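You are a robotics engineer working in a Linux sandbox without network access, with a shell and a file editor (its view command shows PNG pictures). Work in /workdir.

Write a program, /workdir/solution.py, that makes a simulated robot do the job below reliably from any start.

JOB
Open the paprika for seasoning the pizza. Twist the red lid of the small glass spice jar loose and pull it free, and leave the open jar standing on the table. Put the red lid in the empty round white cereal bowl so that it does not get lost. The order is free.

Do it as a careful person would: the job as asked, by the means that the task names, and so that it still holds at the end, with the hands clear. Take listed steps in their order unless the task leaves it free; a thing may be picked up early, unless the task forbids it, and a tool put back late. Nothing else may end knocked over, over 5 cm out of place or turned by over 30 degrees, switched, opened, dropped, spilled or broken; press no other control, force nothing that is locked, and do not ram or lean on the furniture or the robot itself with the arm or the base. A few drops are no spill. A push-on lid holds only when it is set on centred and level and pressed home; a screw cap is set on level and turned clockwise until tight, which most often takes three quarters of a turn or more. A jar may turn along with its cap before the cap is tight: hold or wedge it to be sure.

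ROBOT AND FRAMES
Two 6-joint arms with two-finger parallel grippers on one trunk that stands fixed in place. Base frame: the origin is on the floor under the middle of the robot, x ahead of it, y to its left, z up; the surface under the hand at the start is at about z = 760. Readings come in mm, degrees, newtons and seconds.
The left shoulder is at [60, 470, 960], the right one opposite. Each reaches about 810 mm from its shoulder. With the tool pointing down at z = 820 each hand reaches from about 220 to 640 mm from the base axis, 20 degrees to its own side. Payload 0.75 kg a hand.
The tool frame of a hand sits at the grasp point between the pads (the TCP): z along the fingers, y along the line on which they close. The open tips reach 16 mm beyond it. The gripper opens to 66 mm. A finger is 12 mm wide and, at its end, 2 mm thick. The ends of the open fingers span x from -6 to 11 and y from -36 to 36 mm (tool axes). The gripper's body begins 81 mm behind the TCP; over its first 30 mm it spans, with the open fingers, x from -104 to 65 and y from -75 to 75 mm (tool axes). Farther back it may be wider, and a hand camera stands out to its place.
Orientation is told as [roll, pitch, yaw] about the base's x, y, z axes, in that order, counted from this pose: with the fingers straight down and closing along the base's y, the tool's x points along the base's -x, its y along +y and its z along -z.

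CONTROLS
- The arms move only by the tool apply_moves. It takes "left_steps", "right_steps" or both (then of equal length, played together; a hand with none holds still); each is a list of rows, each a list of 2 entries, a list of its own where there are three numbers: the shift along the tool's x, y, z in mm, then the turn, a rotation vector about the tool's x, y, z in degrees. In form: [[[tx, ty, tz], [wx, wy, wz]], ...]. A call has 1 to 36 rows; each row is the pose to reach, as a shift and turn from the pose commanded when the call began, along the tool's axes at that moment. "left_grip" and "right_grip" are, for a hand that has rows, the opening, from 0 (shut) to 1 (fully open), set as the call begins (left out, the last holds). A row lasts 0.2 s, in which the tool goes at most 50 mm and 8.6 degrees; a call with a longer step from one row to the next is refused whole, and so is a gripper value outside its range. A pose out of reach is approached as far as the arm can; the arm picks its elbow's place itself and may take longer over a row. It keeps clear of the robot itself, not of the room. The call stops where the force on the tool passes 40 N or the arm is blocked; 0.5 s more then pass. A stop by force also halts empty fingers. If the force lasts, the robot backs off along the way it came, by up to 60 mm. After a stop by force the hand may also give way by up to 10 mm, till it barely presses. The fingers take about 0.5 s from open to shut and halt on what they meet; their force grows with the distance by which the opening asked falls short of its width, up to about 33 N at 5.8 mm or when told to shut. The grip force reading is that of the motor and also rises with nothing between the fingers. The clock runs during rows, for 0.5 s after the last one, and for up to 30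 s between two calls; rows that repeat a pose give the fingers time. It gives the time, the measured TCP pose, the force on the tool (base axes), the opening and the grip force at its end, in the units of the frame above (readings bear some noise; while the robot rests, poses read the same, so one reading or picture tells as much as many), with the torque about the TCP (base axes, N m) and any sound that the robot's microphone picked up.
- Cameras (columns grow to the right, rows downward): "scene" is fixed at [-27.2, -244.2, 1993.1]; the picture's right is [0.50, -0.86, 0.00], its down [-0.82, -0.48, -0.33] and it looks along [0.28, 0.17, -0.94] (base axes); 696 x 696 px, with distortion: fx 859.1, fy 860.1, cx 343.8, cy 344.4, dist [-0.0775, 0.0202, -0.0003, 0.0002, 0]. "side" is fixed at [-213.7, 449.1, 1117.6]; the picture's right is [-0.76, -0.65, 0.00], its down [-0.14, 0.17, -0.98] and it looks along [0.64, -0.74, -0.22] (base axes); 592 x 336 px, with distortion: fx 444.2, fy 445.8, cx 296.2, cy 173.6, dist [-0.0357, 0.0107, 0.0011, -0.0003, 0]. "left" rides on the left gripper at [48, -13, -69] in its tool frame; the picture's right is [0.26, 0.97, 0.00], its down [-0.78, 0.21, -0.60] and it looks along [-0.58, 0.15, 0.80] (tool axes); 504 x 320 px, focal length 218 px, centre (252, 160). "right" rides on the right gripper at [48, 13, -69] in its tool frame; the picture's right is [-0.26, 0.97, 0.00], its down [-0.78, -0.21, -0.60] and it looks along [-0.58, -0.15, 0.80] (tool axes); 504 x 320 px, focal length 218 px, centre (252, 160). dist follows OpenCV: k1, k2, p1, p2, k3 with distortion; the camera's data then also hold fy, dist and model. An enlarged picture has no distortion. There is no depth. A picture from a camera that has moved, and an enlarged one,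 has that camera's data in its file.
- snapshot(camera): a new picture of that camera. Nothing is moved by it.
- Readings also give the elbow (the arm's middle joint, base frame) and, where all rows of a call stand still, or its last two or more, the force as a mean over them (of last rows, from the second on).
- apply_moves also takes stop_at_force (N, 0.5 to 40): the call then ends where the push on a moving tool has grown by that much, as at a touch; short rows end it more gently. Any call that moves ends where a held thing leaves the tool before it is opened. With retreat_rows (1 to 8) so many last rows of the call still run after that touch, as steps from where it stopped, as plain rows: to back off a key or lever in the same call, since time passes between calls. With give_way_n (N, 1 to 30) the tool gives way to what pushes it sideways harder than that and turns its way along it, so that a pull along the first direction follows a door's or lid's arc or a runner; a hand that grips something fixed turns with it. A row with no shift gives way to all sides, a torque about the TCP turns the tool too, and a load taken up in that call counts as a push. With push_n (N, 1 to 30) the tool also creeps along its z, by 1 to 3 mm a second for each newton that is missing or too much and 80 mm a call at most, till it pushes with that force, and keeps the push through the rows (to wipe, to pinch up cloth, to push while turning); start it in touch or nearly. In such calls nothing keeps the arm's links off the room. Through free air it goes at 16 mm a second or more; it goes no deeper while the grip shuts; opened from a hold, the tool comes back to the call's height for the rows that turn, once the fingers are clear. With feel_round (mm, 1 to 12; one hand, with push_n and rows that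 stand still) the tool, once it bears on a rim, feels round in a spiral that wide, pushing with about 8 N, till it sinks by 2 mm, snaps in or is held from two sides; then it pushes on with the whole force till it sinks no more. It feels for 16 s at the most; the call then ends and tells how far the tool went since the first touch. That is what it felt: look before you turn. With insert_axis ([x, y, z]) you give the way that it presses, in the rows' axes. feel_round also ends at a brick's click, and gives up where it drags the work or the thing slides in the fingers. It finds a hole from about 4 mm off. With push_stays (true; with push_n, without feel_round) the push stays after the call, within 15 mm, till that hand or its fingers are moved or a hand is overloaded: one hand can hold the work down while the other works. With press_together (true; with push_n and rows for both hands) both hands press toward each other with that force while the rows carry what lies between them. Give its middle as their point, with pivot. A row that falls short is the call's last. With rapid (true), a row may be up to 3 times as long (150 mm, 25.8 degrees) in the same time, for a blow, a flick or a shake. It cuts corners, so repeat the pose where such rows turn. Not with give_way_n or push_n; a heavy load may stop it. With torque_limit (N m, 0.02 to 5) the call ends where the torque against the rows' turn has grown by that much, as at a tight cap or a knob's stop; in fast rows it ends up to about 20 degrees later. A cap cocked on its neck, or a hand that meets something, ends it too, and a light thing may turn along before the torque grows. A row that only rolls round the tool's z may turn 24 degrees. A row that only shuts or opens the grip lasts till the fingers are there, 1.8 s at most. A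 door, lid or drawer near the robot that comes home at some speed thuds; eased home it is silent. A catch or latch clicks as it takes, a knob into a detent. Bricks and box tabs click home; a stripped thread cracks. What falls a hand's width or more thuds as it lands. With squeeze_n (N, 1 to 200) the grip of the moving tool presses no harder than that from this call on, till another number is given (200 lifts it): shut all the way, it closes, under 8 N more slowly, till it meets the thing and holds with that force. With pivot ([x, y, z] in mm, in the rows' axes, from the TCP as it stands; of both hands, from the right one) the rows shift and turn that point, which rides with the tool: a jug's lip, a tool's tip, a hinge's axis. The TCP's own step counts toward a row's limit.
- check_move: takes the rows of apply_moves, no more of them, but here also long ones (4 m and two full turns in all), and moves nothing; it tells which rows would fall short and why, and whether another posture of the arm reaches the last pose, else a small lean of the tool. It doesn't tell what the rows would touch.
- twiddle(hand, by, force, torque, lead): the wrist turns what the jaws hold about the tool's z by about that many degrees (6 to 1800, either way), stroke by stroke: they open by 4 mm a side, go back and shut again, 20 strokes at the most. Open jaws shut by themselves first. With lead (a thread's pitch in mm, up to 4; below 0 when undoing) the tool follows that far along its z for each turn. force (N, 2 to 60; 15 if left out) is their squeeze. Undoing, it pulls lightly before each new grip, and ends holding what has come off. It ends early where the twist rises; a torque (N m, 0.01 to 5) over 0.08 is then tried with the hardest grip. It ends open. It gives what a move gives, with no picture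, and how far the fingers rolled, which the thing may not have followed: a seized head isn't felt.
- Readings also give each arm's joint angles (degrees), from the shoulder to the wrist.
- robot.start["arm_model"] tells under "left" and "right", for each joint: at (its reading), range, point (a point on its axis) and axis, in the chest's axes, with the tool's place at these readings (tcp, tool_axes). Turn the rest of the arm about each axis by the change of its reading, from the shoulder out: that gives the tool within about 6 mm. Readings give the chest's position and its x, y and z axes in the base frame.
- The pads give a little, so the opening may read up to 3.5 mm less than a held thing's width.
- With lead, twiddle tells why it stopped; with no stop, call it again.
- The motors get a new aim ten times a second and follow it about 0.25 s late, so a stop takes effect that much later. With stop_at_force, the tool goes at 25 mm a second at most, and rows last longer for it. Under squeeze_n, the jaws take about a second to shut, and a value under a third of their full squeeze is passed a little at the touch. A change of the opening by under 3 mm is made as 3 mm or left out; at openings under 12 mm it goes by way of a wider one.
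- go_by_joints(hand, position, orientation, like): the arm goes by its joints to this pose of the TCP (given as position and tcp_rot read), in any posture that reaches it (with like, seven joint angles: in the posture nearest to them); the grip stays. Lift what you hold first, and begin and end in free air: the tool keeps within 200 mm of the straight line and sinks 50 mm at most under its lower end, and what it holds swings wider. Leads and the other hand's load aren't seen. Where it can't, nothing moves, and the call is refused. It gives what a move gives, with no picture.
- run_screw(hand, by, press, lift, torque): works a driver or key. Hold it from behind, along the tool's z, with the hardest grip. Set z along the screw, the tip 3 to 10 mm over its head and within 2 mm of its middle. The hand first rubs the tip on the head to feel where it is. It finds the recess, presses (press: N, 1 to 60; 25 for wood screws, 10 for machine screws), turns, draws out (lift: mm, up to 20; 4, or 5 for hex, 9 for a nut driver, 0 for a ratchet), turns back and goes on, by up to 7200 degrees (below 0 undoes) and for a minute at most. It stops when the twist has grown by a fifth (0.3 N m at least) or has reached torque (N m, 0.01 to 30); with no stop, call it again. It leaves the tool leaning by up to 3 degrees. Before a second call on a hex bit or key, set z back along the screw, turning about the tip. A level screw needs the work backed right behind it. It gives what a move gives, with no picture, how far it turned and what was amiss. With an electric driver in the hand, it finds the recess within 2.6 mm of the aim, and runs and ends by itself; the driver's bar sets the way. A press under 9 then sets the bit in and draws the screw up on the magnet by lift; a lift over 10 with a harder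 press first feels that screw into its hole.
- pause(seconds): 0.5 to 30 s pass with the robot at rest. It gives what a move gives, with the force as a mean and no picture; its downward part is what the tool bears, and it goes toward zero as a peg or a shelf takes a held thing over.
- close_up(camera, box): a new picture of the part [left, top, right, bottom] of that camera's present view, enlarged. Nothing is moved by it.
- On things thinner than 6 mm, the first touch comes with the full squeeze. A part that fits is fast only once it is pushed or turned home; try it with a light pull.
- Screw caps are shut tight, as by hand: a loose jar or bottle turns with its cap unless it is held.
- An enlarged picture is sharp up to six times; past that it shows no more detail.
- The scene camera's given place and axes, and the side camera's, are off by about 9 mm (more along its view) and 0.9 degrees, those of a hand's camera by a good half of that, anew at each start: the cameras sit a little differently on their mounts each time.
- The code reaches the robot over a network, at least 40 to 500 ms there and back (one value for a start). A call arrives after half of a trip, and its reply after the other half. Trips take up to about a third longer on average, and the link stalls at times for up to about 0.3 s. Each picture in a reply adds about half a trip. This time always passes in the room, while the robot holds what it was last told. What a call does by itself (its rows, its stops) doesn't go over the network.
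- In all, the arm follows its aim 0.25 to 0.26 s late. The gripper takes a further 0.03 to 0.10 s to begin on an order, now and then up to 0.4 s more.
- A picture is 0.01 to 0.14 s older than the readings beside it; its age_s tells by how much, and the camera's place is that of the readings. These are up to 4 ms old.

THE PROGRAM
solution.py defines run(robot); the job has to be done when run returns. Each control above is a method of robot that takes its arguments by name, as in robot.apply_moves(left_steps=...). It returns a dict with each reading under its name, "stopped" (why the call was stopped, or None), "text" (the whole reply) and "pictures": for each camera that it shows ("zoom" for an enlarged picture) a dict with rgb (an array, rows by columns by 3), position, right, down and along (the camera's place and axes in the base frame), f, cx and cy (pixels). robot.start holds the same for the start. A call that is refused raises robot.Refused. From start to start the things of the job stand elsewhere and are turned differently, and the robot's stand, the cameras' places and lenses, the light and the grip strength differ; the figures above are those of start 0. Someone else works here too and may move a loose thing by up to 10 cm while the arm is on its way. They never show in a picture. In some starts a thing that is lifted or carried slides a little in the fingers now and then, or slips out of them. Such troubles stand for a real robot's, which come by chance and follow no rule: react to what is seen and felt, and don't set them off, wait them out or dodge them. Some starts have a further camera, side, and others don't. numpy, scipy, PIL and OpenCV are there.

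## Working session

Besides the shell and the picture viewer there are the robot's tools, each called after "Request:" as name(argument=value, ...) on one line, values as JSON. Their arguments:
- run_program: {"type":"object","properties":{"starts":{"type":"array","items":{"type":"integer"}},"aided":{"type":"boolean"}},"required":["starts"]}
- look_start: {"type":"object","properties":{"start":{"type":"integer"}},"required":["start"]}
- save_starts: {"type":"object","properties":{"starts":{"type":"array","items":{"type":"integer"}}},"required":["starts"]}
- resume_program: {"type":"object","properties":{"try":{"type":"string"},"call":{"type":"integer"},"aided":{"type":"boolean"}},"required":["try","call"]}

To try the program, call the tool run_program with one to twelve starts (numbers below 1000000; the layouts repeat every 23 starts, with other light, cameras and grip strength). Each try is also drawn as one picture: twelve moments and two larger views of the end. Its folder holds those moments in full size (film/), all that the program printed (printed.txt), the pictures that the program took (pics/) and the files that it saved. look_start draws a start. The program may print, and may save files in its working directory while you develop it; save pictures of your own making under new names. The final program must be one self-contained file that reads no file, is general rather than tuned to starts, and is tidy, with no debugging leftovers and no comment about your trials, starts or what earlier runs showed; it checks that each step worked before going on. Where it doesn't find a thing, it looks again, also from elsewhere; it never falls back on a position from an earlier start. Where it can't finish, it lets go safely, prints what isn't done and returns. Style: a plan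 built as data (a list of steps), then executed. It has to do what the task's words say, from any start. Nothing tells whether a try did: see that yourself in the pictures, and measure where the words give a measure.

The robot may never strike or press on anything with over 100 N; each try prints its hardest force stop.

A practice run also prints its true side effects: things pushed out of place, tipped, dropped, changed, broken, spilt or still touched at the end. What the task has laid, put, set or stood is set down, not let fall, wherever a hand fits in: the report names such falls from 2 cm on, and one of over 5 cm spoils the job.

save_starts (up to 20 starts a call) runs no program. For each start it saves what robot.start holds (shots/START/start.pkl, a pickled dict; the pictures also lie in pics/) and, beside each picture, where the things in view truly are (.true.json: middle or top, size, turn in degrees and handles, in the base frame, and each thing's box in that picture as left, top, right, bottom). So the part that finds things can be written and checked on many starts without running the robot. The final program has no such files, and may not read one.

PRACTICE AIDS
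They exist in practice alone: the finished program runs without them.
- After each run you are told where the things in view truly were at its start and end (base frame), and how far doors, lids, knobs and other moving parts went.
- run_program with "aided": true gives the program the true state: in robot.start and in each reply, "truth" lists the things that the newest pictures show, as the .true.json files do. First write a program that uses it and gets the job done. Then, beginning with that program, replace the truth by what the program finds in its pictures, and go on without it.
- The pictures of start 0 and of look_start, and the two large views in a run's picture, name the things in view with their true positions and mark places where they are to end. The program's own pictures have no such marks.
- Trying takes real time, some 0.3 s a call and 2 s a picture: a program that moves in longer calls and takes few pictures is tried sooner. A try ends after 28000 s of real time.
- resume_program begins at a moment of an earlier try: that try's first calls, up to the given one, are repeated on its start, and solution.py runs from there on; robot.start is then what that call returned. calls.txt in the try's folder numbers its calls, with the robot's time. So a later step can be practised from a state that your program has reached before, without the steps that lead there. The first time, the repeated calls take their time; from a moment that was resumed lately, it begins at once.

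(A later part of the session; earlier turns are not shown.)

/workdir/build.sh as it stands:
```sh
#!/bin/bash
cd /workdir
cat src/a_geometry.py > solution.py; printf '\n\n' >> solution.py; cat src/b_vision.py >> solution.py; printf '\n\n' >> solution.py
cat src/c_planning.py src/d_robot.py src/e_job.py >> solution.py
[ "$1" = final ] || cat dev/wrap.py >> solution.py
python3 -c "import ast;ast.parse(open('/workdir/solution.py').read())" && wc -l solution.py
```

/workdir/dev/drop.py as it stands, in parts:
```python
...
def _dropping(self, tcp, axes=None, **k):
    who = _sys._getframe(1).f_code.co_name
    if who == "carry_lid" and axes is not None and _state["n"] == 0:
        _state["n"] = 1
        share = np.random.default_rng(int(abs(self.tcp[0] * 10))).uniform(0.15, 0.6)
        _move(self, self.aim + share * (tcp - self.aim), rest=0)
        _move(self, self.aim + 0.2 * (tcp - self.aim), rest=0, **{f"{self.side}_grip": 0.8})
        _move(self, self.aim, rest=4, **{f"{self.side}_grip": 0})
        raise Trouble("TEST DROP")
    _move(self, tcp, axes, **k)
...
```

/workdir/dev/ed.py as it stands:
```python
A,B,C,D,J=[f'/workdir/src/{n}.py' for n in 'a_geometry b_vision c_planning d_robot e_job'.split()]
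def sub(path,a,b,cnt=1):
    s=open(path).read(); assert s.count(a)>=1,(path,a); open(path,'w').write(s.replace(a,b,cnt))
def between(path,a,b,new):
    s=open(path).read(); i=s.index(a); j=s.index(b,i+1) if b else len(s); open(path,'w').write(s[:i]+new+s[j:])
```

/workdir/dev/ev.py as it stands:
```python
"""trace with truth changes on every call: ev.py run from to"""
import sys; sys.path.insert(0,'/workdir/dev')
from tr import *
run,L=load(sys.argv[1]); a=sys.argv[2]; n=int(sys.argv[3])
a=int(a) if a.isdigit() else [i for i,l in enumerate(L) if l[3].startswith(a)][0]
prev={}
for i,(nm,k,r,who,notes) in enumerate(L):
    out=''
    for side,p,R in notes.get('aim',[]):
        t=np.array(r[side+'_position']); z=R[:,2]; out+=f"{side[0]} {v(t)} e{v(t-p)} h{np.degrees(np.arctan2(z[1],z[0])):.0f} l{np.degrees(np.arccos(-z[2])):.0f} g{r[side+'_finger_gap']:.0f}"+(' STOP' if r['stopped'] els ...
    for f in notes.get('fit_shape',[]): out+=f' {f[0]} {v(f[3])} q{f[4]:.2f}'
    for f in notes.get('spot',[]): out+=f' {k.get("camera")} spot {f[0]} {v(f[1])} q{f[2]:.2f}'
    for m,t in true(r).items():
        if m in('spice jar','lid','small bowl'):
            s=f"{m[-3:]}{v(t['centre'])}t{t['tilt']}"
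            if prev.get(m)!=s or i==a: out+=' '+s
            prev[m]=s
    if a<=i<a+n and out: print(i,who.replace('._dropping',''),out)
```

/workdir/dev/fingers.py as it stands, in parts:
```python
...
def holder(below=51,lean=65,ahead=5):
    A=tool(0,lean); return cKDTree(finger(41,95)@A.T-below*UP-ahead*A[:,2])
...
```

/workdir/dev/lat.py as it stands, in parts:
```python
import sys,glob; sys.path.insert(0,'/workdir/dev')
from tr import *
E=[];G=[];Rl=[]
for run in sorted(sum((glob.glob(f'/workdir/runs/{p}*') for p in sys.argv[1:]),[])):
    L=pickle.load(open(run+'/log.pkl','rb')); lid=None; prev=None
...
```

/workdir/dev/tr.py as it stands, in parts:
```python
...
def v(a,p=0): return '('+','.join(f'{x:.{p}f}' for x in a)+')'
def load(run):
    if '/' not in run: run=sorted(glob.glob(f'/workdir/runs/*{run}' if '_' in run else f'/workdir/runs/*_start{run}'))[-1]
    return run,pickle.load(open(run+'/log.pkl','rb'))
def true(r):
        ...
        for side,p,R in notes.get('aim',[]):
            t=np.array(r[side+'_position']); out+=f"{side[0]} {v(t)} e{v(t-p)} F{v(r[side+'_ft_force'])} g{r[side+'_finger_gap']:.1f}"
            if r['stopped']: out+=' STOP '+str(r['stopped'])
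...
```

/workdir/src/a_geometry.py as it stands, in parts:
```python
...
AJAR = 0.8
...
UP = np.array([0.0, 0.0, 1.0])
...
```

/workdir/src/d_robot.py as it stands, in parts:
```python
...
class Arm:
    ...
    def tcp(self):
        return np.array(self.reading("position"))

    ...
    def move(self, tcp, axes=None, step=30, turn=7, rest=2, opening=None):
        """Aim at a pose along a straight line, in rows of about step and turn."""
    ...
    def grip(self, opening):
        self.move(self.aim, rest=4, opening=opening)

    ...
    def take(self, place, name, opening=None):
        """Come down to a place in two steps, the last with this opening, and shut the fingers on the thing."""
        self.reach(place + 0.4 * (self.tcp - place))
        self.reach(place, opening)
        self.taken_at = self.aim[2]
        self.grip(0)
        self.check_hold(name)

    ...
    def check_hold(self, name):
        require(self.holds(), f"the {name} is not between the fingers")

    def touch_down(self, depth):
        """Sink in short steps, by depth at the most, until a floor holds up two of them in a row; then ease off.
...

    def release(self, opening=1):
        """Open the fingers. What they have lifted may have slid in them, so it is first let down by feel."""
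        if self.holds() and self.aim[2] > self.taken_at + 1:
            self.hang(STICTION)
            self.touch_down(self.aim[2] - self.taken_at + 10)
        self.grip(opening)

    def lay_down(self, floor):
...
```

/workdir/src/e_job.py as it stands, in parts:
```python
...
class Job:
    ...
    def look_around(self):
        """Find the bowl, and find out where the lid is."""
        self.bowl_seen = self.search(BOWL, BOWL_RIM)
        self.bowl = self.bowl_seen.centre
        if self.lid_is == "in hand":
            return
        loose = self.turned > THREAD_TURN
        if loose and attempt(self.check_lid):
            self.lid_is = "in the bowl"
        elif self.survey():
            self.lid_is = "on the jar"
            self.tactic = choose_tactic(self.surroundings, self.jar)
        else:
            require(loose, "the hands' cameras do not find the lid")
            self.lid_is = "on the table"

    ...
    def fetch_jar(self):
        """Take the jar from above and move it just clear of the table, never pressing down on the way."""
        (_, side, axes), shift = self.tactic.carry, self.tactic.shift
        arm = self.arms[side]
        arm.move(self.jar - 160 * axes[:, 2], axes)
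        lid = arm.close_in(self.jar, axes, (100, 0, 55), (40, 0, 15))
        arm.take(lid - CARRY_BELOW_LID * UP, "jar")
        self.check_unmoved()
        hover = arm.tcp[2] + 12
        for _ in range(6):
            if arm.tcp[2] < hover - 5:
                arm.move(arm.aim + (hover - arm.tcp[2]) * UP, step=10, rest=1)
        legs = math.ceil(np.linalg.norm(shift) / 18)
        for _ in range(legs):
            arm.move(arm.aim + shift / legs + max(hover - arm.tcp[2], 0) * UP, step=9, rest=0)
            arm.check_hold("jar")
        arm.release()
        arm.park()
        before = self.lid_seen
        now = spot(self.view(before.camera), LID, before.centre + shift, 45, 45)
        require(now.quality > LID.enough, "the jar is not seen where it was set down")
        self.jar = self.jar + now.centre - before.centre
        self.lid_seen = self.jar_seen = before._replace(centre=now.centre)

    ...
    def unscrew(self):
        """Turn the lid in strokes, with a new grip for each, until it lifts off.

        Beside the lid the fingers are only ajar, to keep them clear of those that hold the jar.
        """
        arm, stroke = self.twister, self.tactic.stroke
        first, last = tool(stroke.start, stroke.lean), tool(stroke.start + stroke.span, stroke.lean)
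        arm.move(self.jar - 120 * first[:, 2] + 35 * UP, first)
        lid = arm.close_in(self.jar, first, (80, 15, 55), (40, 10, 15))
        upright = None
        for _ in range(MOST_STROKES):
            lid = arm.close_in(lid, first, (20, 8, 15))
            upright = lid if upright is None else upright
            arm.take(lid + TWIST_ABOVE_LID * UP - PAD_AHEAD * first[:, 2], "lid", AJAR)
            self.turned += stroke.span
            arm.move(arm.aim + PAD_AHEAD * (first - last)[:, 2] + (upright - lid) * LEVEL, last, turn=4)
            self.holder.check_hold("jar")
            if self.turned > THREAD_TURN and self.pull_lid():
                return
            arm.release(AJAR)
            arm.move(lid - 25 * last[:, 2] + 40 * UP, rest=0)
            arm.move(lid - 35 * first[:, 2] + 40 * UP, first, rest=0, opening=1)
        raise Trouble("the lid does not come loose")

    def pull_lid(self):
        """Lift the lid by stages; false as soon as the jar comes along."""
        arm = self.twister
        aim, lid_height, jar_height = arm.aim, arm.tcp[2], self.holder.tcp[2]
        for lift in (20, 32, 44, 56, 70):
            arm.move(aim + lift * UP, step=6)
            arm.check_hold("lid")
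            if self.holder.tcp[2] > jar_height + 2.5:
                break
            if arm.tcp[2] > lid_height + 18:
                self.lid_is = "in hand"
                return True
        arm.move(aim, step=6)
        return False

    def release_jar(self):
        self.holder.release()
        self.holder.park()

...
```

```bash
cd /workdir && python3 dev/tr.py 028_start321 120 160 | cut -c1-170
```

```text
/workdir/runs/028_start321 312
120 unscrew.close_in r (446,24,886) e(-1,-1,4) F(-8,-12,3) g65.9
122 unscrew.close_in.sight.look  lid (459,34,860) q0.94
123 unscrew.take.reach r (452,29,874) e(-2,-1,4) F(-8,-12,4) g65.9
124 unscrew.take.reach r (456,33,866) e(-1,-0,4) F(-9,-13,4) g52.9
125 unscrew.take.grip r (458,33,867) e(0,0,5) F(-7,-12,3) g38.2
126 unscrew r (467,28,870) e(5,-3,8) F(-10,-10,3) g38.2
127 unscrew.release.grip r (463,31,868) e(1,-0,6) F(-10,-11,3) g53.3
128 unscrew r (456,18,900) e(1,1,-17) F(13,13,-4) g53.3
129 unscrew r (440,18,908) e(0,-0,-16) F(7,10,-6) g65.9
130 unscrew.close_in r (446,25,886) e(-2,-0,4) F(-9,-12,4) g65.9
132 unscrew.close_in.sight.look  lid (459,35,860) q0.96
133 unscrew.take.reach r (453,29,874) e(-1,-1,4) F(-8,-13,4) g65.9
134 unscrew.take.reach r (456,32,867) e(-1,-1,4) F(-9,-13,5) g52.9
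135 unscrew.take.grip r (458,32,868) e(1,-1,5) F(-7,-12,4) g38.5
136 unscrew r (467,29,872) e(7,-2,9) F(-10,-9,3) g38.5
137 unscrew.release.grip r (463,31,868) e(2,0,5) F(-7,-7,3) g52.6
138 unscrew r (457,18,902) e(1,1,-15) F(15,13,-5) g52.6
139 unscrew r (440,17,907) e(0,-2,-18) F(1,0,-7) g65.9
140 unscrew.close_in r (447,25,887) e(-1,-1,4) F(-9,-12,4) g65.9
142 unscrew.close_in.sight.look  lid (459,35,861) q0.96
143 unscrew.take.reach r (451,30,875) e(-2,-0,4) F(-8,-13,3) g65.9
144 unscrew.take.reach r (456,32,867) e(-2,-1,4) F(-9,-11,5) g52.9
145 unscrew.take.grip r (458,33,868) e(-0,0,5) F(-2,-1,4) g38.5
146 unscrew r (467,28,872) e(5,-3,9) F(-11,-10,3) g38.5
147 unscrew.pull_lid r (465,27,872) e(3,-4,-11) F(-1,-2,-6) g38.2
148 unscrew.pull_lid r (463,26,873) e(-0,-5,-22) F(-5,-4,-10) g38.2
149 unscrew.pull_lid r (462,24,874) e(-1,-6,-33) F(-1,-1,-15) g38.2
150 unscrew.pull_lid r (461,23,875) e(-2,-8,-43) F(5,4,-19) g38.2
151 unscrew.pull_lid r (468,28,872) e(5,-3,10) F(4,-0,7) g38.2
152 unscrew.release.grip r (464,30,870) e(2,-1,8) F(4,1,5) g53.3
153 unscrew r (454,15,874) e(-2,-3,-44) F(-4,-3,-0) g53.3 STOP stopped in row 2 (right hand): the force on the tool passed its limit at 40 N (the readings are from after 
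154 let_go.release.grip r (454,15,874) e(-0,0,0) F(-8,-5,-1) g65.9
155 let_go.park.withdraw r (452,14,906) e(-2,-1,-18) F(1,1,-8) g65.9
156 let_go.park.withdraw r (452,2,951) e(-0,3,-14) F(9,11,-4) g65.9
157 let_go.park.travel r (291,-368,1012) e(1,2,2) F(10,5,3) g65.9
158 let_go.release.grip l (451,12,794) e(-9,-4,-7) F(5,-1,-2) g65.9
159 let_go.park.withdraw l (450,13,832) e(-11,-3,-20) F(11,-7,-11) g65.9
160 let_go.park.withdraw l (438,82,950) e(-10,-6,-15) F(11,-9,-6) g65.9
```

```bash
cd /workdir && cat > dev/fmax.py <<'EOF'
import sys,glob,collections; sys.path.insert(0,'/workdir/dev')
from tr import *
rows=collections.defaultdict(list)
for run in sorted(sum((glob.glob(f'/workdir/runs/{p}*') for p in sys.argv[1:]),[])):
    try: L=pickle.load(open(run+'/log.pkl','rb'))
    except Exception: continue
    for i,(n,k,r,who,notes) in enumerate(L):
        for side,p,R in notes.get('aim',[]):
            st=k.get(side+'_steps'); moving=bool(st) and (len(st)<2 or st[-1]!=st[-2])
            rows[(who,side,moving)].append((round(np.linalg.norm(r[side+'_ft_force'])),run.split('/')[-1].replace('start',''),i))
for key,val in sorted(rows.items(),key=lambda kv:-max(kv[1])[0])[:16]:
    val.sort(reverse=True); print(key,len(val),'med',val[len(val)//2][0],val[:4])
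EOF
python3 dev/fmax.py 023 024 027 028
python3 - <<'EOF'
import sys; sys.path.insert(0,'/workdir/dev')
from tr import *
for s,a,b in (('028_start298',135,145),('028_start321',144,154)):
    run,L=load(s)
    for i in range(a,b):
        n,k,r,who,notes=L[i]
        if 'left_position' in r: print(i,who,'L',v(r['left_position'],1),v(r['left_ft_force']),'R',v(r['right_position'],1),v(r['right_ft_force']),r['right_finger_gap'],r['time'],v(r['right_joint angles']))
print(L[153][2]['text']); print(L[153][1])
EOF
```

```text
('unscrew', 'right', False) 299 med 23 [(34, '028_299', 64), (34, '023_207', 54), (33, '028_299', 54), (33, '023_207', 84)]
('lay_lid.lay_down.touch_down', 'right', False) 199 med 7 [(30, '028_277', 121), (27, '027_264', 149), (24, '028_278', 152), (22, '028_299', 119)]
('unscrew.take.reach', 'right', False) 502 med 17 [(29, '027_259', 93), (28, '023_229', 109), (28, '023_207', 52), (27, '027_264', 92)]
('look_around.survey', 'right', False) 100 med 20 [(27, '023_212', 10), (26, '024_228', 7), (25, '028_305', 7), (25, '024_228', 10)]
('unscrew', 'right', True) 407 med 16 [(27, '028_282', 121), (27, '023_213', 121), (26, '028_282', 131), (26, '028_282', 111)]
('fetch_jar', 'right', True) 5 med 24 [(27, '024_217', 45), (26, '024_217', 46), (24, '024_217', 47), (23, '024_217', 48)]
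('unscrew.take.grip', 'right', False) 250 med 16 [(26, '027_259', 188), (24, '028_305', 134), (24, '028_305', 94), (24, '028_282', 138)]
('unscrew.pull_lid', 'right', False) 195 med 9 [(26, '028_321', 263), (24, '028_321', 247), (21, '024_225', 118), (20, '028_321', 262)]
('fetch_jar', 'left', True) 241 med 19 [(26, '028_321', 207), (26, '028_321', 206), (26, '023_210', 45), (25, '028_287', 45)]
('let_go.park.withdraw', 'right', True) 6 med 9 [(26, '027_259', 106), (15, '028_321', 156), (9, '028_321', 155), (9, '027_259', 105)]
('look_around.survey', 'left', False) 150 med 20 [(25, '028_299', 16), (25, '028_276', 16), (25, '027_257', 16), (25, '023_207', 16)]
('unscrew.release.grip', 'right', False) 204 med 12 [(25, '024_218', 102), (24, '028_310', 104), (24, '028_287', 115), (24, '028_277', 76)]
('release_jar.park.withdraw', 'left', True) 92 med 16 [(25, '027_265', 138), (23, '028_293', 102), (23, '027_270', 101), (23, '027_269', 139)]
('fetch_jar', 'left', False) 142 med 10 [(24, '023_210', 29), (23, '028_305', 29), (22, '028_321', 190), (22, '027_268', 29)]
('unscrew.close_in', 'right', False) 350 med 14 [(23, '027_259', 153), (23, '027_259', 150), (22, '028_282', 80), (22, '023_213', 83)]
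('check_lid', 'right', False) 46 med 10 [(23, '023_214', 157), (22, '023_215', 152), (20, '024_228', 155), (20, '024_220', 145)]
135 unscrew.take.reach L (333.6,94.2,798.9) (-0,1,3) R (331.7,110.4,865.6) (-6,-14,6) 52.7 203.7 (69,41,0,77,-38,23,49)
136 unscrew.take.grip L (334.5,94.4,798.7) (-0,0,2) R (333.6,110.6,865.9) (-5,-10,4) 38.3 205.6 (69,41,0,77,-36,23,48)
137 unscrew L (332.9,93.7,799.0) (-2,2,2) R (345.0,109.8,871.7) (-0,-2,5) 37.8 209.3 (55,46,0,66,48,42,-74)
138 unscrew.pull_lid L (330.0,91.4,798.9) (-4,-3,1) R (342.0,108.4,872.3) (-1,-0,-4) 37.5 211.2 (55,46,0,66,46,43,-72)
139 unscrew.pull_lid L (328.7,90.6,799.2) (-3,-5,3) R (340.7,107.0,873.0) (-0,0,-10) 37.5 212.7 (55,46,0,65,45,44,-71)
140 unscrew.pull_lid L (329.0,90.1,800.2) (-5,-3,5) R (340.9,105.7,877.6) (3,4,-14) 37.5 214.7 (55,46,0,64,43,46,-69)
141 unscrew.pull_lid L (328.5,88.7,801.5) (-6,-4,6) R (340.0,104.9,879.2) (4,6,-18) 37.3 216.2 (55,46,0,64,42,47,-68)
142 unscrew.pull_lid L (334.5,92.5,801.6) (0,-0,4) R (340.1,107.3,909.6) (-0,2,-7) 37.3 217.9 (55,44,0,62,41,49,-65)
143 unscrew.pull_lid L (334.5,96.2,795.6) (0,0,1) R (342.2,114.5,885.8) (0,-1,13) 37.3 221.4 (55,45,0,66,48,42,-74)
144 unscrew.release.grip L (334.5,96.1,795.7) (1,0,1) R (340.8,111.7,869.3) (2,1,4) 53.2 223.3 (55,46,0,66,48,42,-74)
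144 unscrew.take.reach L (455.9,16.4,794.0) (-1,0,4) R (456.2,32.0,867.1) (-9,-11,5) 52.9 192.9 (55,40,0,78,-32,20,42)
145 unscrew.take.grip L (457.1,17.0,794.1) (1,0,2) R (457.9,33.2,867.5) (-2,-1,4) 38.5 194.6 (55,40,0,78,-33,20,42)
146 unscrew L (456.0,16.1,793.9) (-1,0,4) R (467.3,28.2,871.5) (-11,-10,3) 38.5 197.6 (43,43,0,72,47,34,-69)
147 unscrew.pull_lid L (453.5,14.3,794.1) (-3,-2,3) R (465.2,27.1,871.9) (-1,-2,-6) 38.2 199.3 (43,43,0,71,45,36,-66)
148 unscrew.pull_lid L (450.7,11.9,794.6) (-3,-3,4) R (462.6,25.5,872.7) (-5,-4,-10) 38.2 200.7 (43,43,0,70,42,38,-64)
149 unscrew.pull_lid L (449.8,10.9,795.5) (-3,-2,5) R (461.8,24.3,873.8) (-1,-1,-15) 38.2 202.1 (43,43,0,70,41,39,-62)
150 unscrew.pull_lid L (449.2,9.7,796.6) (-4,-3,5) R (460.9,23.1,875.4) (5,4,-19) 38.2 203.4 (43,43,0,69,40,40,-61)
151 unscrew.pull_lid L (456.7,17.3,794.2) (0,-0,1) R (467.9,27.8,872.4) (4,-0,7) 38.2 206.4 (43,44,0,71,46,36,-68)
152 unscrew.release.grip L (456.8,17.5,793.9) (-0,-0,4) R (464.5,29.5,870.4) (4,1,5) 53.3 208.1 (44,44,0,71,47,35,-69)
153 unscrew L (450.7,11.8,794.9) (-3,3,2) R (454.0,14.6,873.8) (-4,-3,-0) 53.3 209.5 (43,41,0,73,43,39,-64)
time: 209.5
left_position: [450.7, 11.8, 794.9]
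left_tcp_rot: [1.3, -64.3, -82.6]
left_ft_force: [-3.1, 2.7, 1.8]
left_moment: [-0.18, 0.02, -0.09]
left_finger_gap: 38.2
left_gripper_force: 33.1
left_joint angles: [37.7, 49.2, 0.0, 90.9, -70.3, -41.2, 41.5]
left_elbow: [270.0, 308.0, 1111.1]
right_position: [454.0, 14.6, 873.8]
right_tcp_rot: [3.0, -42.1, 77.9]
right_ft_force: [-4.3, -2.9, -0.2]
right_moment: [-0.05, -0.18, -0.08]
right_finger_gap: 53.3
right_gripper_force: 0.4
right_joint angles: [43.1, 41.2, 0.0, 73.4, 42.8, 38.7, -63.8]
right_elbow: [237.0, -304.1, 1147.0]
right joints allow a turn about the tool's z of: [240.0, -110.0]
chest position: [-0.0, -0.1, 959.8]
chest axes: [[1.0, 0.0, 0.0], [0.0, 1.0, 0.0], [0.0, 0.0, 1.0]]
stops so far: 1, the hardest at 40 N
stopped in row 2 (right hand): the force on the tool passed its limit at 40 N (the readings are from after the stop); the commanded pose is now the measured one
{'right_steps': [[[-14.623043982358908, 2.2999919973058693, -24.55319786022633], [0.0, 0.0, 0.0]], [[-29.246087964717816, 4.599983994611739, -49.10639572045266], [0.0, 0.0, 0.0]]]}
```

```bash
cd /workdir && sed -n 150,156p runs/028_start321/calls.txt | cut -c1-200; cp solution.py dev/solution_028.py; cat > solution.py <<'EOF'
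import numpy as np
from PIL import Image
def run(robot):
    def shots(tag):
        for cam in ("right","left"):
            Image.fromarray(robot.snapshot(camera=cam)["pictures"][cam]["rgb"]).save(f"{tag}_{cam}.png")
        p=robot.snapshot(camera="scene")["pictures"]["scene"]
        try:
            q=robot.snapshot(camera="side")["pictures"]["side"]
            d=np.array([459,35,850.])-q["position"]; u=q["f"]*(d@q["right"])/(d@q["along"])+q["cx"]; w=q["f"]*(d@q["down"])/(d@q["along"])+q["cy"]
            Image.fromarray(robot.close_up(camera="side",box=[int(u-60),int(w-45),int(u+60),int(w+45)])["pictures"]["zoom"]["rgb"]).save(f"{tag}_side.png")
        except Exception as e: print("no side",e)
    shots("a")
    for k in range(6):
        s=[-29.2/6,4.6/6,-49.1/6]
        r=robot.apply_moves(right_steps=[[s,[0,0,0]]]*2)
        print(k,r["right_position"],r["right_ft_force"],r["left_position"],r["left_ft_force"],r["stopped"],[(t["name"],t["centre"],t["tilt"]) for t in r.get("truth") or [] if t["name"] in("lid","spice jar")])
        if k in (2,4): shots("bc"[k//2-1])
EOF
```

```text
150 203.4 s apply_moves
151 206.4 s apply_moves
152 208.1 s apply_moves
153 209.5 s apply_moves
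154 211.3 s apply_moves
155 212.8 s apply_moves
156 214.0 s apply_moves
```

Request:
resume_program(try="028_start321", call=152, aided=true)

```text
start 321: the program ran to its end; ended at 219 s after 21 calls; force stops 2, the hardest at 40 N; side effects: spice jar is still touched; picture: runs/029_start321/film.png
truly, at the start (base frame, mm): spice jar middle [487.0, 172.0, 810.0], turned -149.0 degrees; lid middle [487.0, 172.0, 854.0], turned -149.0 degrees; small bowl middle [353.0, -31.0, 794.0], turned -132.0 degrees; salt shaker middle [420.0, 220.0, 804.0], turned -90.0 degrees; mozzarella piece middle [584.0, -69.0, 795.0], turned -87.0 degrees; mozzarella piece middle [582.0, -44.0, 794.0], turned -80.0 degrees; mozzarella piece middle [614.0, -92.0, 805.0], turned -89.0 degrees; mozzarella crumb middle [577.0, -20.0, 772.0], turned -82.0 degrees; mozzarella piece middle [597.0, -85.0, 784.0], turned -98.0 degrees; mozzarella piece middle [603.0, -42.0, 791.0], turned -92.0 degrees; mozzarella piece middle [621.0, -63.0, 801.0], turned -56.0 degrees; mozzarella piece middle [597.0, -61.0, 778.0], turned -88.0 degrees; mozzarella piece middle [599.0, -14.0, 790.0], turned -100.0 degrees; mozzarella piece middle [613.0, -35.0, 778.0], turned -104.0 degrees; mozzarella piece middle [625.0, -89.0, 785.0], turned -95.0 degrees; mozzarella piece middle [638.0, -98.0, 798.0], turned -91.0 degrees
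truly, at the end (base frame, mm): spice jar middle [465.0, 34.0, 811.0], turned -146.0 degrees; lid middle [466.0, 33.0, 858.0], turned 103.0 degrees; small bowl middle [353.0, -31.0, 794.0], turned -132.0 degrees; mozzarella crumb middle [577.0, -20.0, 772.0], turned -82.0 degrees; mozzarella piece middle [582.0, -44.0, 794.0], turned -80.0 degrees; mozzarella piece middle [599.0, -14.0, 790.0], turned -100.0 degrees; mozzarella piece middle [584.0, -69.0, 795.0], turned -87.0 degrees; mozzarella piece middle [603.0, -42.0, 791.0], turned -92.0 degrees; mozzarella piece middle [597.0, -61.0, 778.0], turned -88.0 degrees; mozzarella piece middle [613.0, -35.0, 778.0], turned -104.0 degrees; mozzarella crumb middle [627.0, -13.0, 769.0], turned -88.0 degrees; mozzarella crumb middle [639.0, 26.0, 773.0], turned -75.0 degrees; mozzarella piece middle [597.0, -85.0, 784.0], turned -98.0 degrees; mozzarella piece middle [621.0, -63.0, 801.0], turned -56.0 degrees; square bowl middle [634.0, -35.0, 804.0], turned -90.0 degrees; mozzarella piece middle [628.0, -63.0, 786.0], turned -84.0 degrees
0 [466.6, 24.8, 869.2] [8.4, 7.7, -1.1] [461.3, 21.0, 795.2] [0.5, -0.5, 0.5] None [('spice jar', [466.0, 35.0, 812.0], 2), ('lid', [467.0, 33.0, 859.0], 2)]
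1 [464.6, 22.1, 866.9] [12.9, 11.6, -7.2] [460.4, 20.5, 795.1] [-0.2, -0.5, -1.1] None [('spice jar', [466.0, 34.0, 811.0], 2), ('lid', [466.0, 33.0, 859.0], 2)]
2 [463.4, 19.3, 871.6] [14.2, 13.5, -8.5] [459.6, 20.0, 795.1] [0.0, 0.2, 1.0] None [('spice jar', [465.0, 34.0, 811.0], 2), ('lid', [466.0, 32.0, 859.0], 2)]
3 [463.2, 17.1, 881.5] [14.8, 13.9, -6.6] [459.4, 19.9, 795.0] [-0.5, -0.7, 0.5] None [('spice jar', [465.0, 34.0, 811.0], 2), ('lid', [465.0, 32.0, 859.0], 2)]
4 [461.9, 15.8, 894.2] [12.6, 11.4, -5.9] [459.9, 20.4, 795.0] [-1.2, -1.1, 0.3] None [('spice jar', [465.0, 34.0, 811.0], 2), ('lid', [466.0, 32.0, 859.0], 2)]
5 [460.6, 14.6, 904.2] [15.2, 15.0, -5.6] [460.0, 20.5, 794.9] [-0.4, -0.3, 0.5] None [('spice jar', [465.0, 34.0, 811.0], 2), ('lid', [466.0, 33.0, 858.0], 2)]
```

```bash
cd /workdir && ls runs/029_start321 runs/029_start321/pics | head -40; head -30 runs/029_start321/printed.txt | cut -c1-200; grep -n -i "stop" runs/029_start321/calls.txt runs/028_start321/calls.txt | head; python3 - <<'EOF'
from PIL import Image
import os
d='/workdir/runs/029_start321/'
W=Image.new('RGB',(1512,960))
for i,t in enumerate('abc'):
    for j,c in enumerate(('right','left','side')):
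        f=d+f'{t}_{c}.png'
        if os.path.exists(f):
            im=Image.open(f); im.thumbnail((504,320)); W.paste(im,(504*j,320*i))
W.save('/tmp/m.png')
EOF
```

```text
runs/029_start321:
a_left.png
a_right.png
a_side.png
b_left.png
b_right.png
b_side.png
c_left.png
c_right.png
c_side.png
calls.txt
film
film.png
pics
printed.txt
solution.py

runs/029_start321/pics:
183_right.json
183_right.png
184_left.json
184_left.png
185_scene.json
185_scene.png
186_side.json
186_side.png
187_zoom.json
187_zoom.png
191_right.json
191_right.png
192_left.json
192_left.png
193_scene.json
193_scene.png
194_side.json
194_side.png
195_zoom.json
195_zoom.png
198_right.json
198_right.png
0 [466.6, 24.8, 869.2] [8.4, 7.7, -1.1] [461.3, 21.0, 795.2] [0.5, -0.5, 0.5] None [('spice jar', [466.0, 35.0, 812.0], 2), ('lid', [467.0, 33.0, 859.0], 2)]
1 [464.6, 22.1, 866.9] [12.9, 11.6, -7.2] [460.4, 20.5, 795.1] [-0.2, -0.5, -1.1] None [('spice jar', [466.0, 34.0, 811.0], 2), ('lid', [466.0, 33.0, 859.0], 2)]
2 [463.4, 19.3, 871.6] [14.2, 13.5, -8.5] [459.6, 20.0, 795.1] [0.0, 0.2, 1.0] None [('spice jar', [465.0, 34.0, 811.0], 2), ('lid', [466.0, 32.0, 859.0], 2)]
3 [463.2, 17.1, 881.5] [14.8, 13.9, -6.6] [459.4, 19.9, 795.0] [-0.5, -0.7, 0.5] None [('spice jar', [465.0, 34.0, 811.0], 2), ('lid', [465.0, 32.0, 859.0], 2)]
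4 [461.9, 15.8, 894.2] [12.6, 11.4, -5.9] [459.9, 20.4, 795.0] [-1.2, -1.1, 0.3] None [('spice jar', [465.0, 34.0, 811.0], 2), ('lid', [466.0, 32.0, 859.0], 2)]
5 [460.6, 14.6, 904.2] [15.2, 15.0, -5.6] [460.0, 20.5, 794.9] [-0.4, -0.3, 0.5] None [('spice jar', [465.0, 34.0, 811.0], 2), ('lid', [466.0, 33.0, 858.0], 2)]
```

View /tmp/m.png

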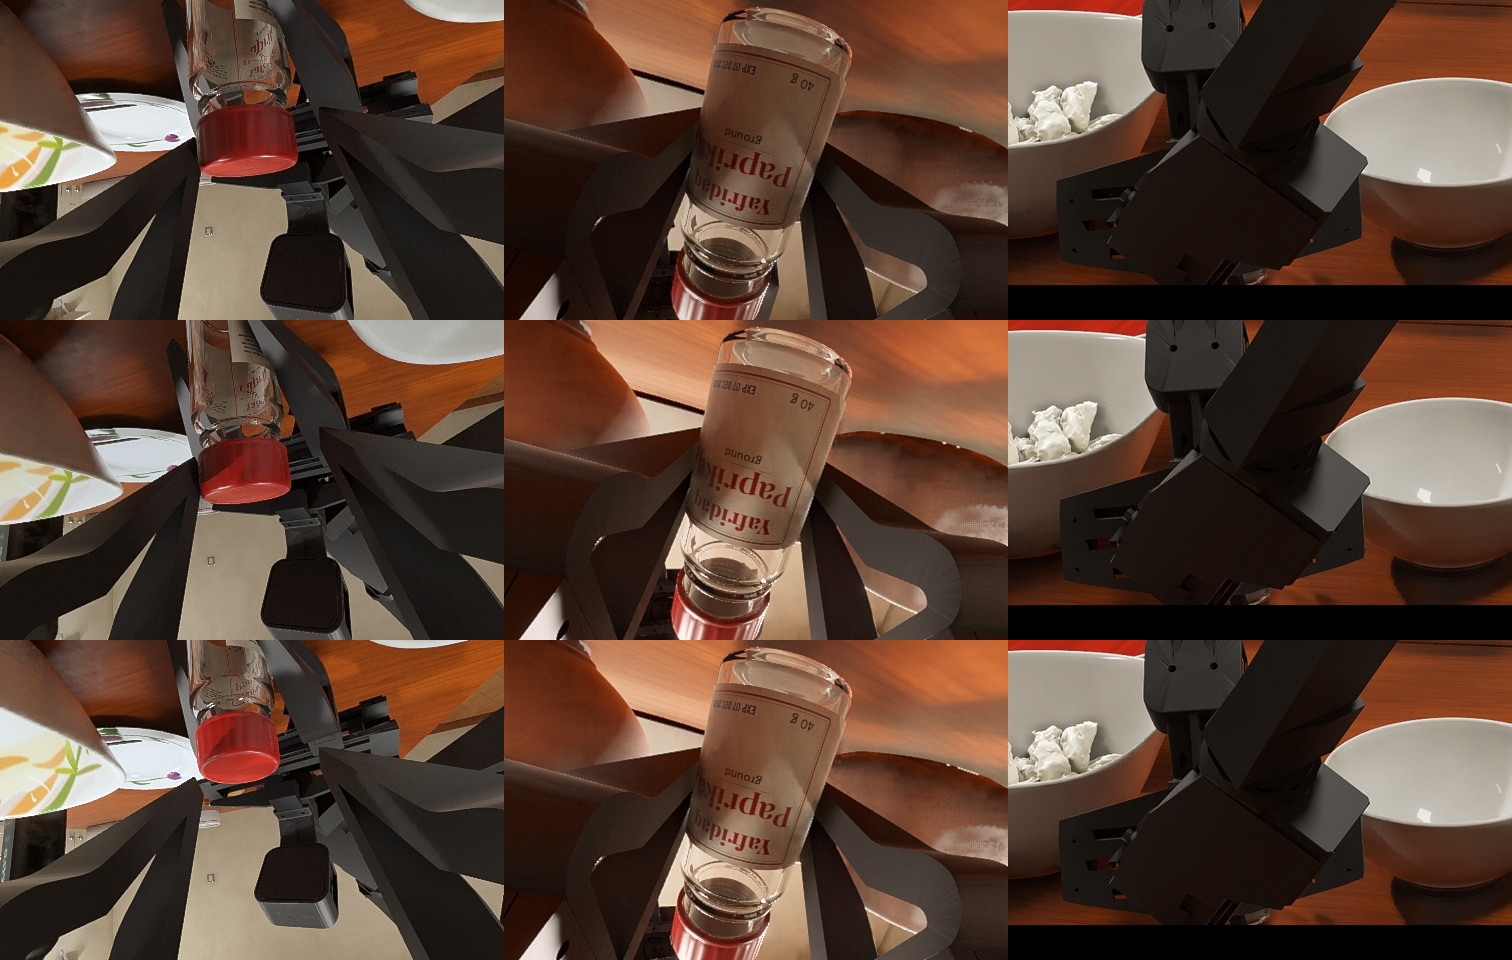

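```bash
cd /workdir && cp dev/solution_028.py solution.py && cat > dev/pull.py <<'EOF'
import sys,glob,collections; sys.path.insert(0,'/workdir/dev')
from tr import *
ends=collections.Counter()
for run in sorted(sum((glob.glob(f'/workdir/runs/{p}*') for p in sys.argv[1:]),[])):
    try: L=pickle.load(open(run+'/log.pkl','rb'))
    except Exception: continue
    prev=None; base=None; out=''; turned=0; tac=None
    for i,(n,k,r,who,notes) in enumerate(L):
        for t in notes.get('choose_tactic',[]): tac=t; ends[(t[6][2]-t[5],t[6][2]+t[6][3]-t[5])]+=1
        if 'left_position' not in r or n=='snapshot': continue
        if who.endswith('unscrew.take.grip'): turned+=tac[6][3]
        if 'pull_lid' in who:
            if base is None: base=prev; out+=f' |{turned}:'
            out+=f" {r['right_position'][2]-base['right_position'][2]:.0f}/{r['left_position'][2]-base['left_position'][2]:.1f}"
        else: base=None
        prev=r
    print(run.split('/')[-1].replace('start',''),out)
print(sorted(ends.items()))
EOF
python3 dev/pull.py 019 020 021 023 024 027 028
```

```text
019_115  |300: 4/0.1 8/0.1 18/0.0
019_116  |300: 2/0.0 7/0.0 17/-0.1 29/-0.1
019_117  |300: 4/-0.1 9/-0.1 15/-0.1 28/-0.1
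019_118  |300: 4/0.0 8/0.0 19/0.0
019_119  |300: 5/0.0 10/-0.1 18/-0.1 30/-0.1
019_120  |300: 2/-0.1 7/-0.2 20/-0.2
019_121  |300: 2/0.3 4/0.0 12/-0.2 24/-0.2
019_122  |300: 1/-0.3 5/-0.3 13/-0.3 26/-0.3
019_123  |300: 0/-0.1 5/-0.1 17/-0.2 31/-0.2
019_124  |300: 5/0.0 7/0.2 20/0.2
019_125  |300: 6/0.0 11/-0.1 20/0.0
019_126  |300: 5/0.0 9/-0.5 19/-0.5
020_127  |300: 6/-0.1 8/-0.1 16/-0.1 26/-0.1
020_128  |300: 0/-0.4 5/-0.5 18/-0.5 28/-0.5
020_129  |300: 2/0.3 7/0.4 11/0.4 23/0.4
020_130  |300: 4/0.0 6/0.0 13/-0.1 26/-0.1
020_131  |300: 4/-0.1 9/-0.1 15/-0.2 28/-0.2
020_132  |300: 5/-0.1 8/-0.4 19/-0.6
020_133  |280: 0/0.5 0/0.7 1/1.2 3/3.6 3/1.8 |320: 1/0.0 2/0.1 12/0.1 26/0.0
020_134  |300: 5/0.0 9/0.0 18/0.2 30/0.2
020_135  |300: 3/-0.5 4/-0.6 14/-0.8 27/-0.8
020_136  |300: 2/-0.3 4/-0.5 16/-0.6 28/-0.6
020_137  |300: 2/-0.3 5/-0.1 7/0.1 23/0.0
020_144  |300: 3/-0.2 6/-0.2 14/-0.5 26/-0.7
021_141  |300: 4/0.0 7/-0.1 19/-0.1
021_146  |280: 1/-0.4 3/-0.5 15/-0.7 28/-0.8
021_151  |300: 3/0.1 8/0.1 17/0.1 29/0.1
021_153  |300: 3/-0.3 6/-0.3 11/-0.3 23/-0.3
021_155  |300: 3/-0.1 8/-0.2 17/0.0 28/-0.1
021_157  |300: 4/0.0 6/-0.1 17/-0.1 29/-0.1
021_160  |280: 2/0.0 5/-0.1 11/-0.2 26/-0.1
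021_164 
021_167  |300: 1/-0.1 2/-0.2 15/-0.3 25/-0.3
021_178  |300: 5/0.0 8/-0.1 20/-0.2
021_183  |300: 3/0.1 6/0.2 11/0.2 23/0.5
021_190  |300: 3/-0.2 7/-0.6 16/-0.8 27/-0.8
023_207  |300: 4/0.1 6/0.1 15/0.1 28/0.1
023_208  |300: 6/0.2 11/0.2 15/0.2 27/0.2
023_209  |300: 4/0.3 10/0.4 15/0.4 28/0.4
023_210  |300: 3/0.0 10/0.1 23/0.1
023_211  |300: 6/0.0 9/0.0 19/0.0
023_212  |300: 2/0.0 7/-0.2 19/-0.2
023_213  |300: 1/-0.1 3/-0.3 14/-0.5 25/-0.7
023_214  |300: 8/0.0 13/0.0 18/0.0
023_215  |300: 2/-0.1 4/-0.1 17/-0.2 30/-0.2
023_216  |300: 2/0.2 6/0.1 15/0.0 27/0.0
023_224  |300: 4/-0.2 9/-0.7 19/-0.8
023_229  |300: 2/0.1 3/0.3 11/0.4 24/0.5
024_217  |300: 5/0.0 10/-0.1 21/-0.2
024_218  |300: 8/0.0 9/0.1 21/0.1
024_219 
024_220  |280: 0/-0.4 1/-0.1 15/-0.1 26/-0.1
024_221  |300: 4/0.4 6/0.5 11/0.5 22/0.5
024_222  |300: 5/-0.1 7/0.1 16/-0.1 28/-0.1
024_223  |300: 1/-0.4 3/-0.4 13/-0.3 26/-0.3
024_225  |280: 0/0.0 0/0.1 1/1.7 4/4.4 3/2.8 |320: 1/0.3 2/0.4 11/0.4 24/0.4
024_226  |300: 4/0.0 7/0.1 17/0.2 29/0.2
024_227  |300: 4/-0.2 4/-0.3 15/-0.4 27/-0.4
024_228  |300: 6/0.0 10/-0.1 20/-0.1
024_233  |300: 4/-0.1 6/0.0 20/0.0
027_256  |300: 4/0.1 11/-0.1 24/-0.1
027_257  |300: 6/0.0 6/-0.2 17/-0.2 29/-0.2
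027_259  |300: 2/0.0 4/-0.1 12/-0.4 25/-0.5
027_264  |300: 5/0.0 9/0.1 18/0.1
027_265  |300: 6/-0.5 12/-0.5 17/-0.5 28/-0.5
027_267  |300: 2/0.1 4/0.3 12/0.3 25/0.3
027_268  |300: 3/0.0 7/-0.1 11/-0.1 26/-0.2
027_269  |300: 1/-0.5 2/-0.4 13/-0.4 26/-0.4
027_270  |300: 4/0.0 8/-0.1 19/-0.2
027_272  |300: 4/0.0 6/0.0 18/-0.1 29/-0.1
027_274  |280: 2/-0.5 4/-0.5 15/-0.5 27/-0.5
027_275  |300: 2/0.6 9/0.6 14/0.7 25/0.6
028_276  |300: 4/0.1 9/0.1 19/0.1
028_277  |300: 4/0.1 8/0.2 17/0.1 29/0.0
028_278  |300: 2/0.1 6/0.4 16/0.4 27/0.4
028_279  |300: 5/-0.1 10/0.1 20/0.1
028_282  |280: 3/-0.2 4/-0.2 15/-0.2 26/-0.2
028_287  |300: 7/0.0 12/-0.1 18/-0.1
028_293  |300: 2/-0.1 6/-0.3 18/-0.3 33/-0.3
028_298  |300: 1/-0.1 1/0.2 6/1.2 8/2.5 38/2.6 14/-3.4
028_299  |300: 4/0.0 7/-0.1 19/-0.1
028_305  |300: 6/-0.1 10/-0.1 16/-0.1 26/-0.1
028_310  |300: 4/0.0 11/0.0 18/-0.1
028_321  |280: 0/0.2 1/0.7 2/1.6 4/2.7 1/0.3 |320: 1/-0.1 1/0.0 2/0.5 4/2.1 8/6.0 1/-0.4 |360: 0/0.0 1/0.0 1/0.4 2/1.1 6/4.6 0/-0.3 |400: 2/0.0 2/-0.1 14/-0.2 25/-0.1
[((120, 160), 8), ((120, 170), 5), ((120, 180), 22), ((130, 170), 1), ((130, 190), 4), ((140, 200), 16), ((150, 210), 27), ((160, 220), 1), ((180, 240), 2)]
```

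```bash
cd /workdir && python3 - <<'EOF'
exec(open('/workdir/dev/ed.py').read())
sub(D,'def release(self, opening=1):','def release(self):')
sub(D,'''            self.touch_down(self.aim[2] - self.taken_at + 10)
        self.grip(opening)
''','''            self.touch_down(self.aim[2] - self.taken_at + 10)
        self.grip(1)
''')
sub(J,'''        Beside the lid the fingers are only ajar, to keep them clear of those that hold the jar.
''','''        The fingers come down beside the lid only ajar, to keep clear of those that hold the jar.
''')
sub(J,'''            arm.release(AJAR)
            arm.move(lid - 25 * last[:, 2] + 40 * UP, rest=0)
            arm.move(lid - 35 * first[:, 2] + 40 * UP, first, rest=0, opening=1)
''','''            arm.release()
            arm.move(lid - 25 * last[:, 2] + 40 * UP, step=15, rest=0)
            arm.move(lid - 35 * first[:, 2] + 40 * UP, first, rest=0)
''')
between(J,'    def pull_lid(self):','    def release_jar(self):','''    def pull_lid(self):
        """Lift the lid by stages; false if the jar comes along with it."""
        arm = self.twister
        aim, lid_height, jar_height = arm.aim, arm.tcp[2], self.holder.tcp[2]
        for lift in (20, 32, 44, 56, 70):
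            arm.move(aim + lift * UP, step=6)
            arm.check_hold("lid")
            jar_rise = self.holder.tcp[2] - jar_height
            parted = arm.tcp[2] - lid_height - jar_rise
            if parted > 18:
                self.lid_is = "in hand"
                return True
            if jar_rise > 2.5 and parted < 8:
                break
        arm.move(aim, step=6)
        return False

''')
sub('/workdir/dev/drop.py','**{f"{self.side}_grip": 0.8}','opening=0.8')
sub('/workdir/dev/drop.py','**{f"{self.side}_grip": 0}','opening=0')
EOF
cat dev/drop.py; ./build.sh; python3 dev/ev.py 028_start321 hold_jar 0; python3 dev/tr.py 028_start321 226 285 | cut -c1-120
```

```text
# ---- development: forced drop of the lid during the carry
_move = Arm.move
_state = {"n": 0}
def _dropping(self, tcp, axes=None, **k):
    who = _sys._getframe(1).f_code.co_name
    if who == "carry_lid" and axes is not None and _state["n"] == 0:
        _state["n"] = 1
        share = np.random.default_rng(int(abs(self.tcp[0] * 10))).uniform(0.15, 0.6)
        _move(self, self.aim + share * (tcp - self.aim), rest=0)
        _move(self, self.aim + 0.2 * (tcp - self.aim), rest=0, opening=0.8)
        _move(self, self.aim, rest=4, opening=0)
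        raise Trouble("TEST DROP")
    _move(self, tcp, axes, **k)
Arm.move = _dropping
1002 solution.py
/workdir/runs/028_start321 312
226 hold_jar.take.reach l (447,49,819) e(-3,4,-6) F(-9,8,7) g65.9
227 hold_jar.take.reach l (451,29,798) e(-3,4,-6) F(-9,9,6) g65.9
228 hold_jar.take.grip l (451,29,798) e(-3,3,-6) F(-9,7,6) g38.5
229 unscrew r (398,-9,980) e(1,-4,6) F(-7,-14,0) g65.9
230 unscrew.close_in r (418,11,931) e(-1,-2,6) F(-8,-12,1) g65.9
232 unscrew.close_in.sight.look  lid (453,47,862) q0.98
233 unscrew.close_in r (429,27,905) e(-2,-2,5) F(-8,-13,3) g65.9
235 unscrew.close_in.sight.look  lid (454,45,861) q0.98
236 unscrew.close_in r (441,33,889) e(-1,-2,7) F(-8,-13,3) g65.9
238 unscrew.close_in.sight.look  lid (455,43,861) q0.88
239 unscrew.take.reach r (447,40,876) e(-2,-1,7) F(-9,-13,4) g65.9
240 unscrew.take.reach r (453,41,867) e(-1,-1,7) F(-9,-13,3) g52.9
241 unscrew.take.grip r (455,42,868) e(1,0,7) F(-0,-1,5) g38.5
242 unscrew r (464,38,872) e(8,-3,11) F(-10,-12,4) g38.5
243 unscrew.pull_lid r (461,36,873) e(5,-4,-8) F(0,-1,-6) g38.2
244 unscrew.pull_lid r (459,35,873) e(3,-5,-19) F(2,1,-11) g38.2
245 unscrew.pull_lid r (457,34,874) e(2,-6,-30) F(4,2,-14) g38.2
246 unscrew.pull_lid r (456,33,876) e(0,-7,-40) F(2,1,-19) g38.2
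247 unscrew.pull_lid r (455,33,880) e(-0,-8,-50) F(4,4,-23) g37.8
248 unscrew.pull_lid r (463,38,874) e(7,-2,13) F(4,-1,6) g38.2
249 unscrew.release.grip r (458,42,870) e(2,1,9) F(-3,-4,4) g52.9
250 unscrew r (452,26,895) e(1,-0,-24) F(14,14,-6) g52.9
251 unscrew r (436,26,910) e(0,-2,-15) F(2,4,-6) g65.9
252 unscrew.close_in r (443,34,890) e(-0,-1,7) F(-7,-11,3) g65.9
254 unscrew.close_in.sight.look  lid (456,44,859) q0.88
255 unscrew.take.reach r (448,39,875) e(-1,0,7) F(-10,-12,4) g65.9
256 unscrew.take.reach r (453,41,867) e(-1,-0,7) F(-9,-13,4) g52.9
257 unscrew.take.grip r (454,42,867) e(0,0,7) F(-8,-14,3) g38.2
258 unscrew r (462,38,871) e(7,-2,12) F(-9,-10,4) g37.8
259 unscrew.pull_lid r (459,36,871) e(4,-3,-8) F(4,2,-6) g37.8
260 unscrew.pull_lid r (458,35,872) e(3,-5,-20) F(3,2,-11) g37.8
261 unscrew.pull_lid r (456,34,872) e(1,-6,-31) F(3,2,-15) g37.8
262 unscrew.pull_lid r (455,33,873) e(0,-7,-42) F(5,5,-19) g37.8
263 unscrew.pull_lid r (454,32,877) e(-1,-8,-52) F(8,6,-24) g37.4
264 unscrew.pull_lid r (462,37,871) e(7,-2,12) F(4,-2,6) g37.4
265 unscrew.release.grip r (457,41,869) e(2,1,10) F(-7,-7,3) g52.6
266 unscrew r (453,27,899) e(1,0,-18) F(11,11,-5) g52.6
267 unscrew r (436,26,908) e(-1,-2,-16) F(0,-1,-7) g65.5
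268 unscrew.close_in r (444,35,888) e(-1,-0,7) F(-8,-13,3) g65.5
270 unscrew.close_in.sight.look  lid (454,42,861) q0.92
271 unscrew.take.reach r (448,38,875) e(-1,-0,6) F(-9,-13,4) g65.5
272 unscrew.take.reach r (450,39,868) e(-2,-0,7) F(-7,-12,4) g52.6
273 unscrew.take.grip r (452,39,868) e(-0,-0,7) F(-5,-8,4) g38.9
274 unscrew r (463,36,872) e(8,-4,11) F(-9,-12,4) g38.9
275 unscrew.pull_lid r (461,36,874) e(6,-5,-7) F(-1,-4,-5) g38.9
276 unscrew.pull_lid r (459,35,874) e(4,-5,-19) F(5,3,-8) g38.9
277 unscrew.pull_lid r (456,37,886) e(1,-3,-19) F(3,3,-7) g39.6
278 unscrew.pull_lid r (454,38,897) e(-1,-2,-20) F(-1,-0,-8) g39.6
279 carry_lid r (455,38,938) e(-0,-2,-20) F(0,1,-9) g39.6
280 carry_lid r (293,-124,954) e(1,2,-4) F(9,11,-2) g39.6
281 release_jar.release.grip l (450,26,796) e(-4,1,-8) F(-4,2,2) g65.9
282 release_jar.park.withdraw l (449,27,829) e(-5,2,-25) F(10,-8,-10) g65.9
283 release_jar.park.withdraw l (441,93,943) e(-1,-2,-22) F(12,-10,-5) g65.9
284 release_jar.park.travel.by_joints l (292,370,1006) e(2,-0,-4) F(9,-6,3) g65.9
285 lay_lid r (292,-124,938) e(1,2,8) F(-0,1,7) g39.6
```

```bash
cd /workdir && sed -i 's/if jar_rise > 2.5 and parted < 8:/if jar_rise > 1.5 and parted < 8:/' src/e_job.py && ./build.sh && python3 -c "
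for l in (22,6,3,17,0,11): print(l,[s for s in range(322,480) if s%23==l])"
```

```text
1002 solution.py
22 [344, 367, 390, 413, 436, 459]
6 [328, 351, 374, 397, 420, 443, 466]
3 [325, 348, 371, 394, 417, 440, 463]
17 [339, 362, 385, 408, 431, 454, 477]
0 [322, 345, 368, 391, 414, 437, 460]
11 [333, 356, 379, 402, 425, 448, 471]
```

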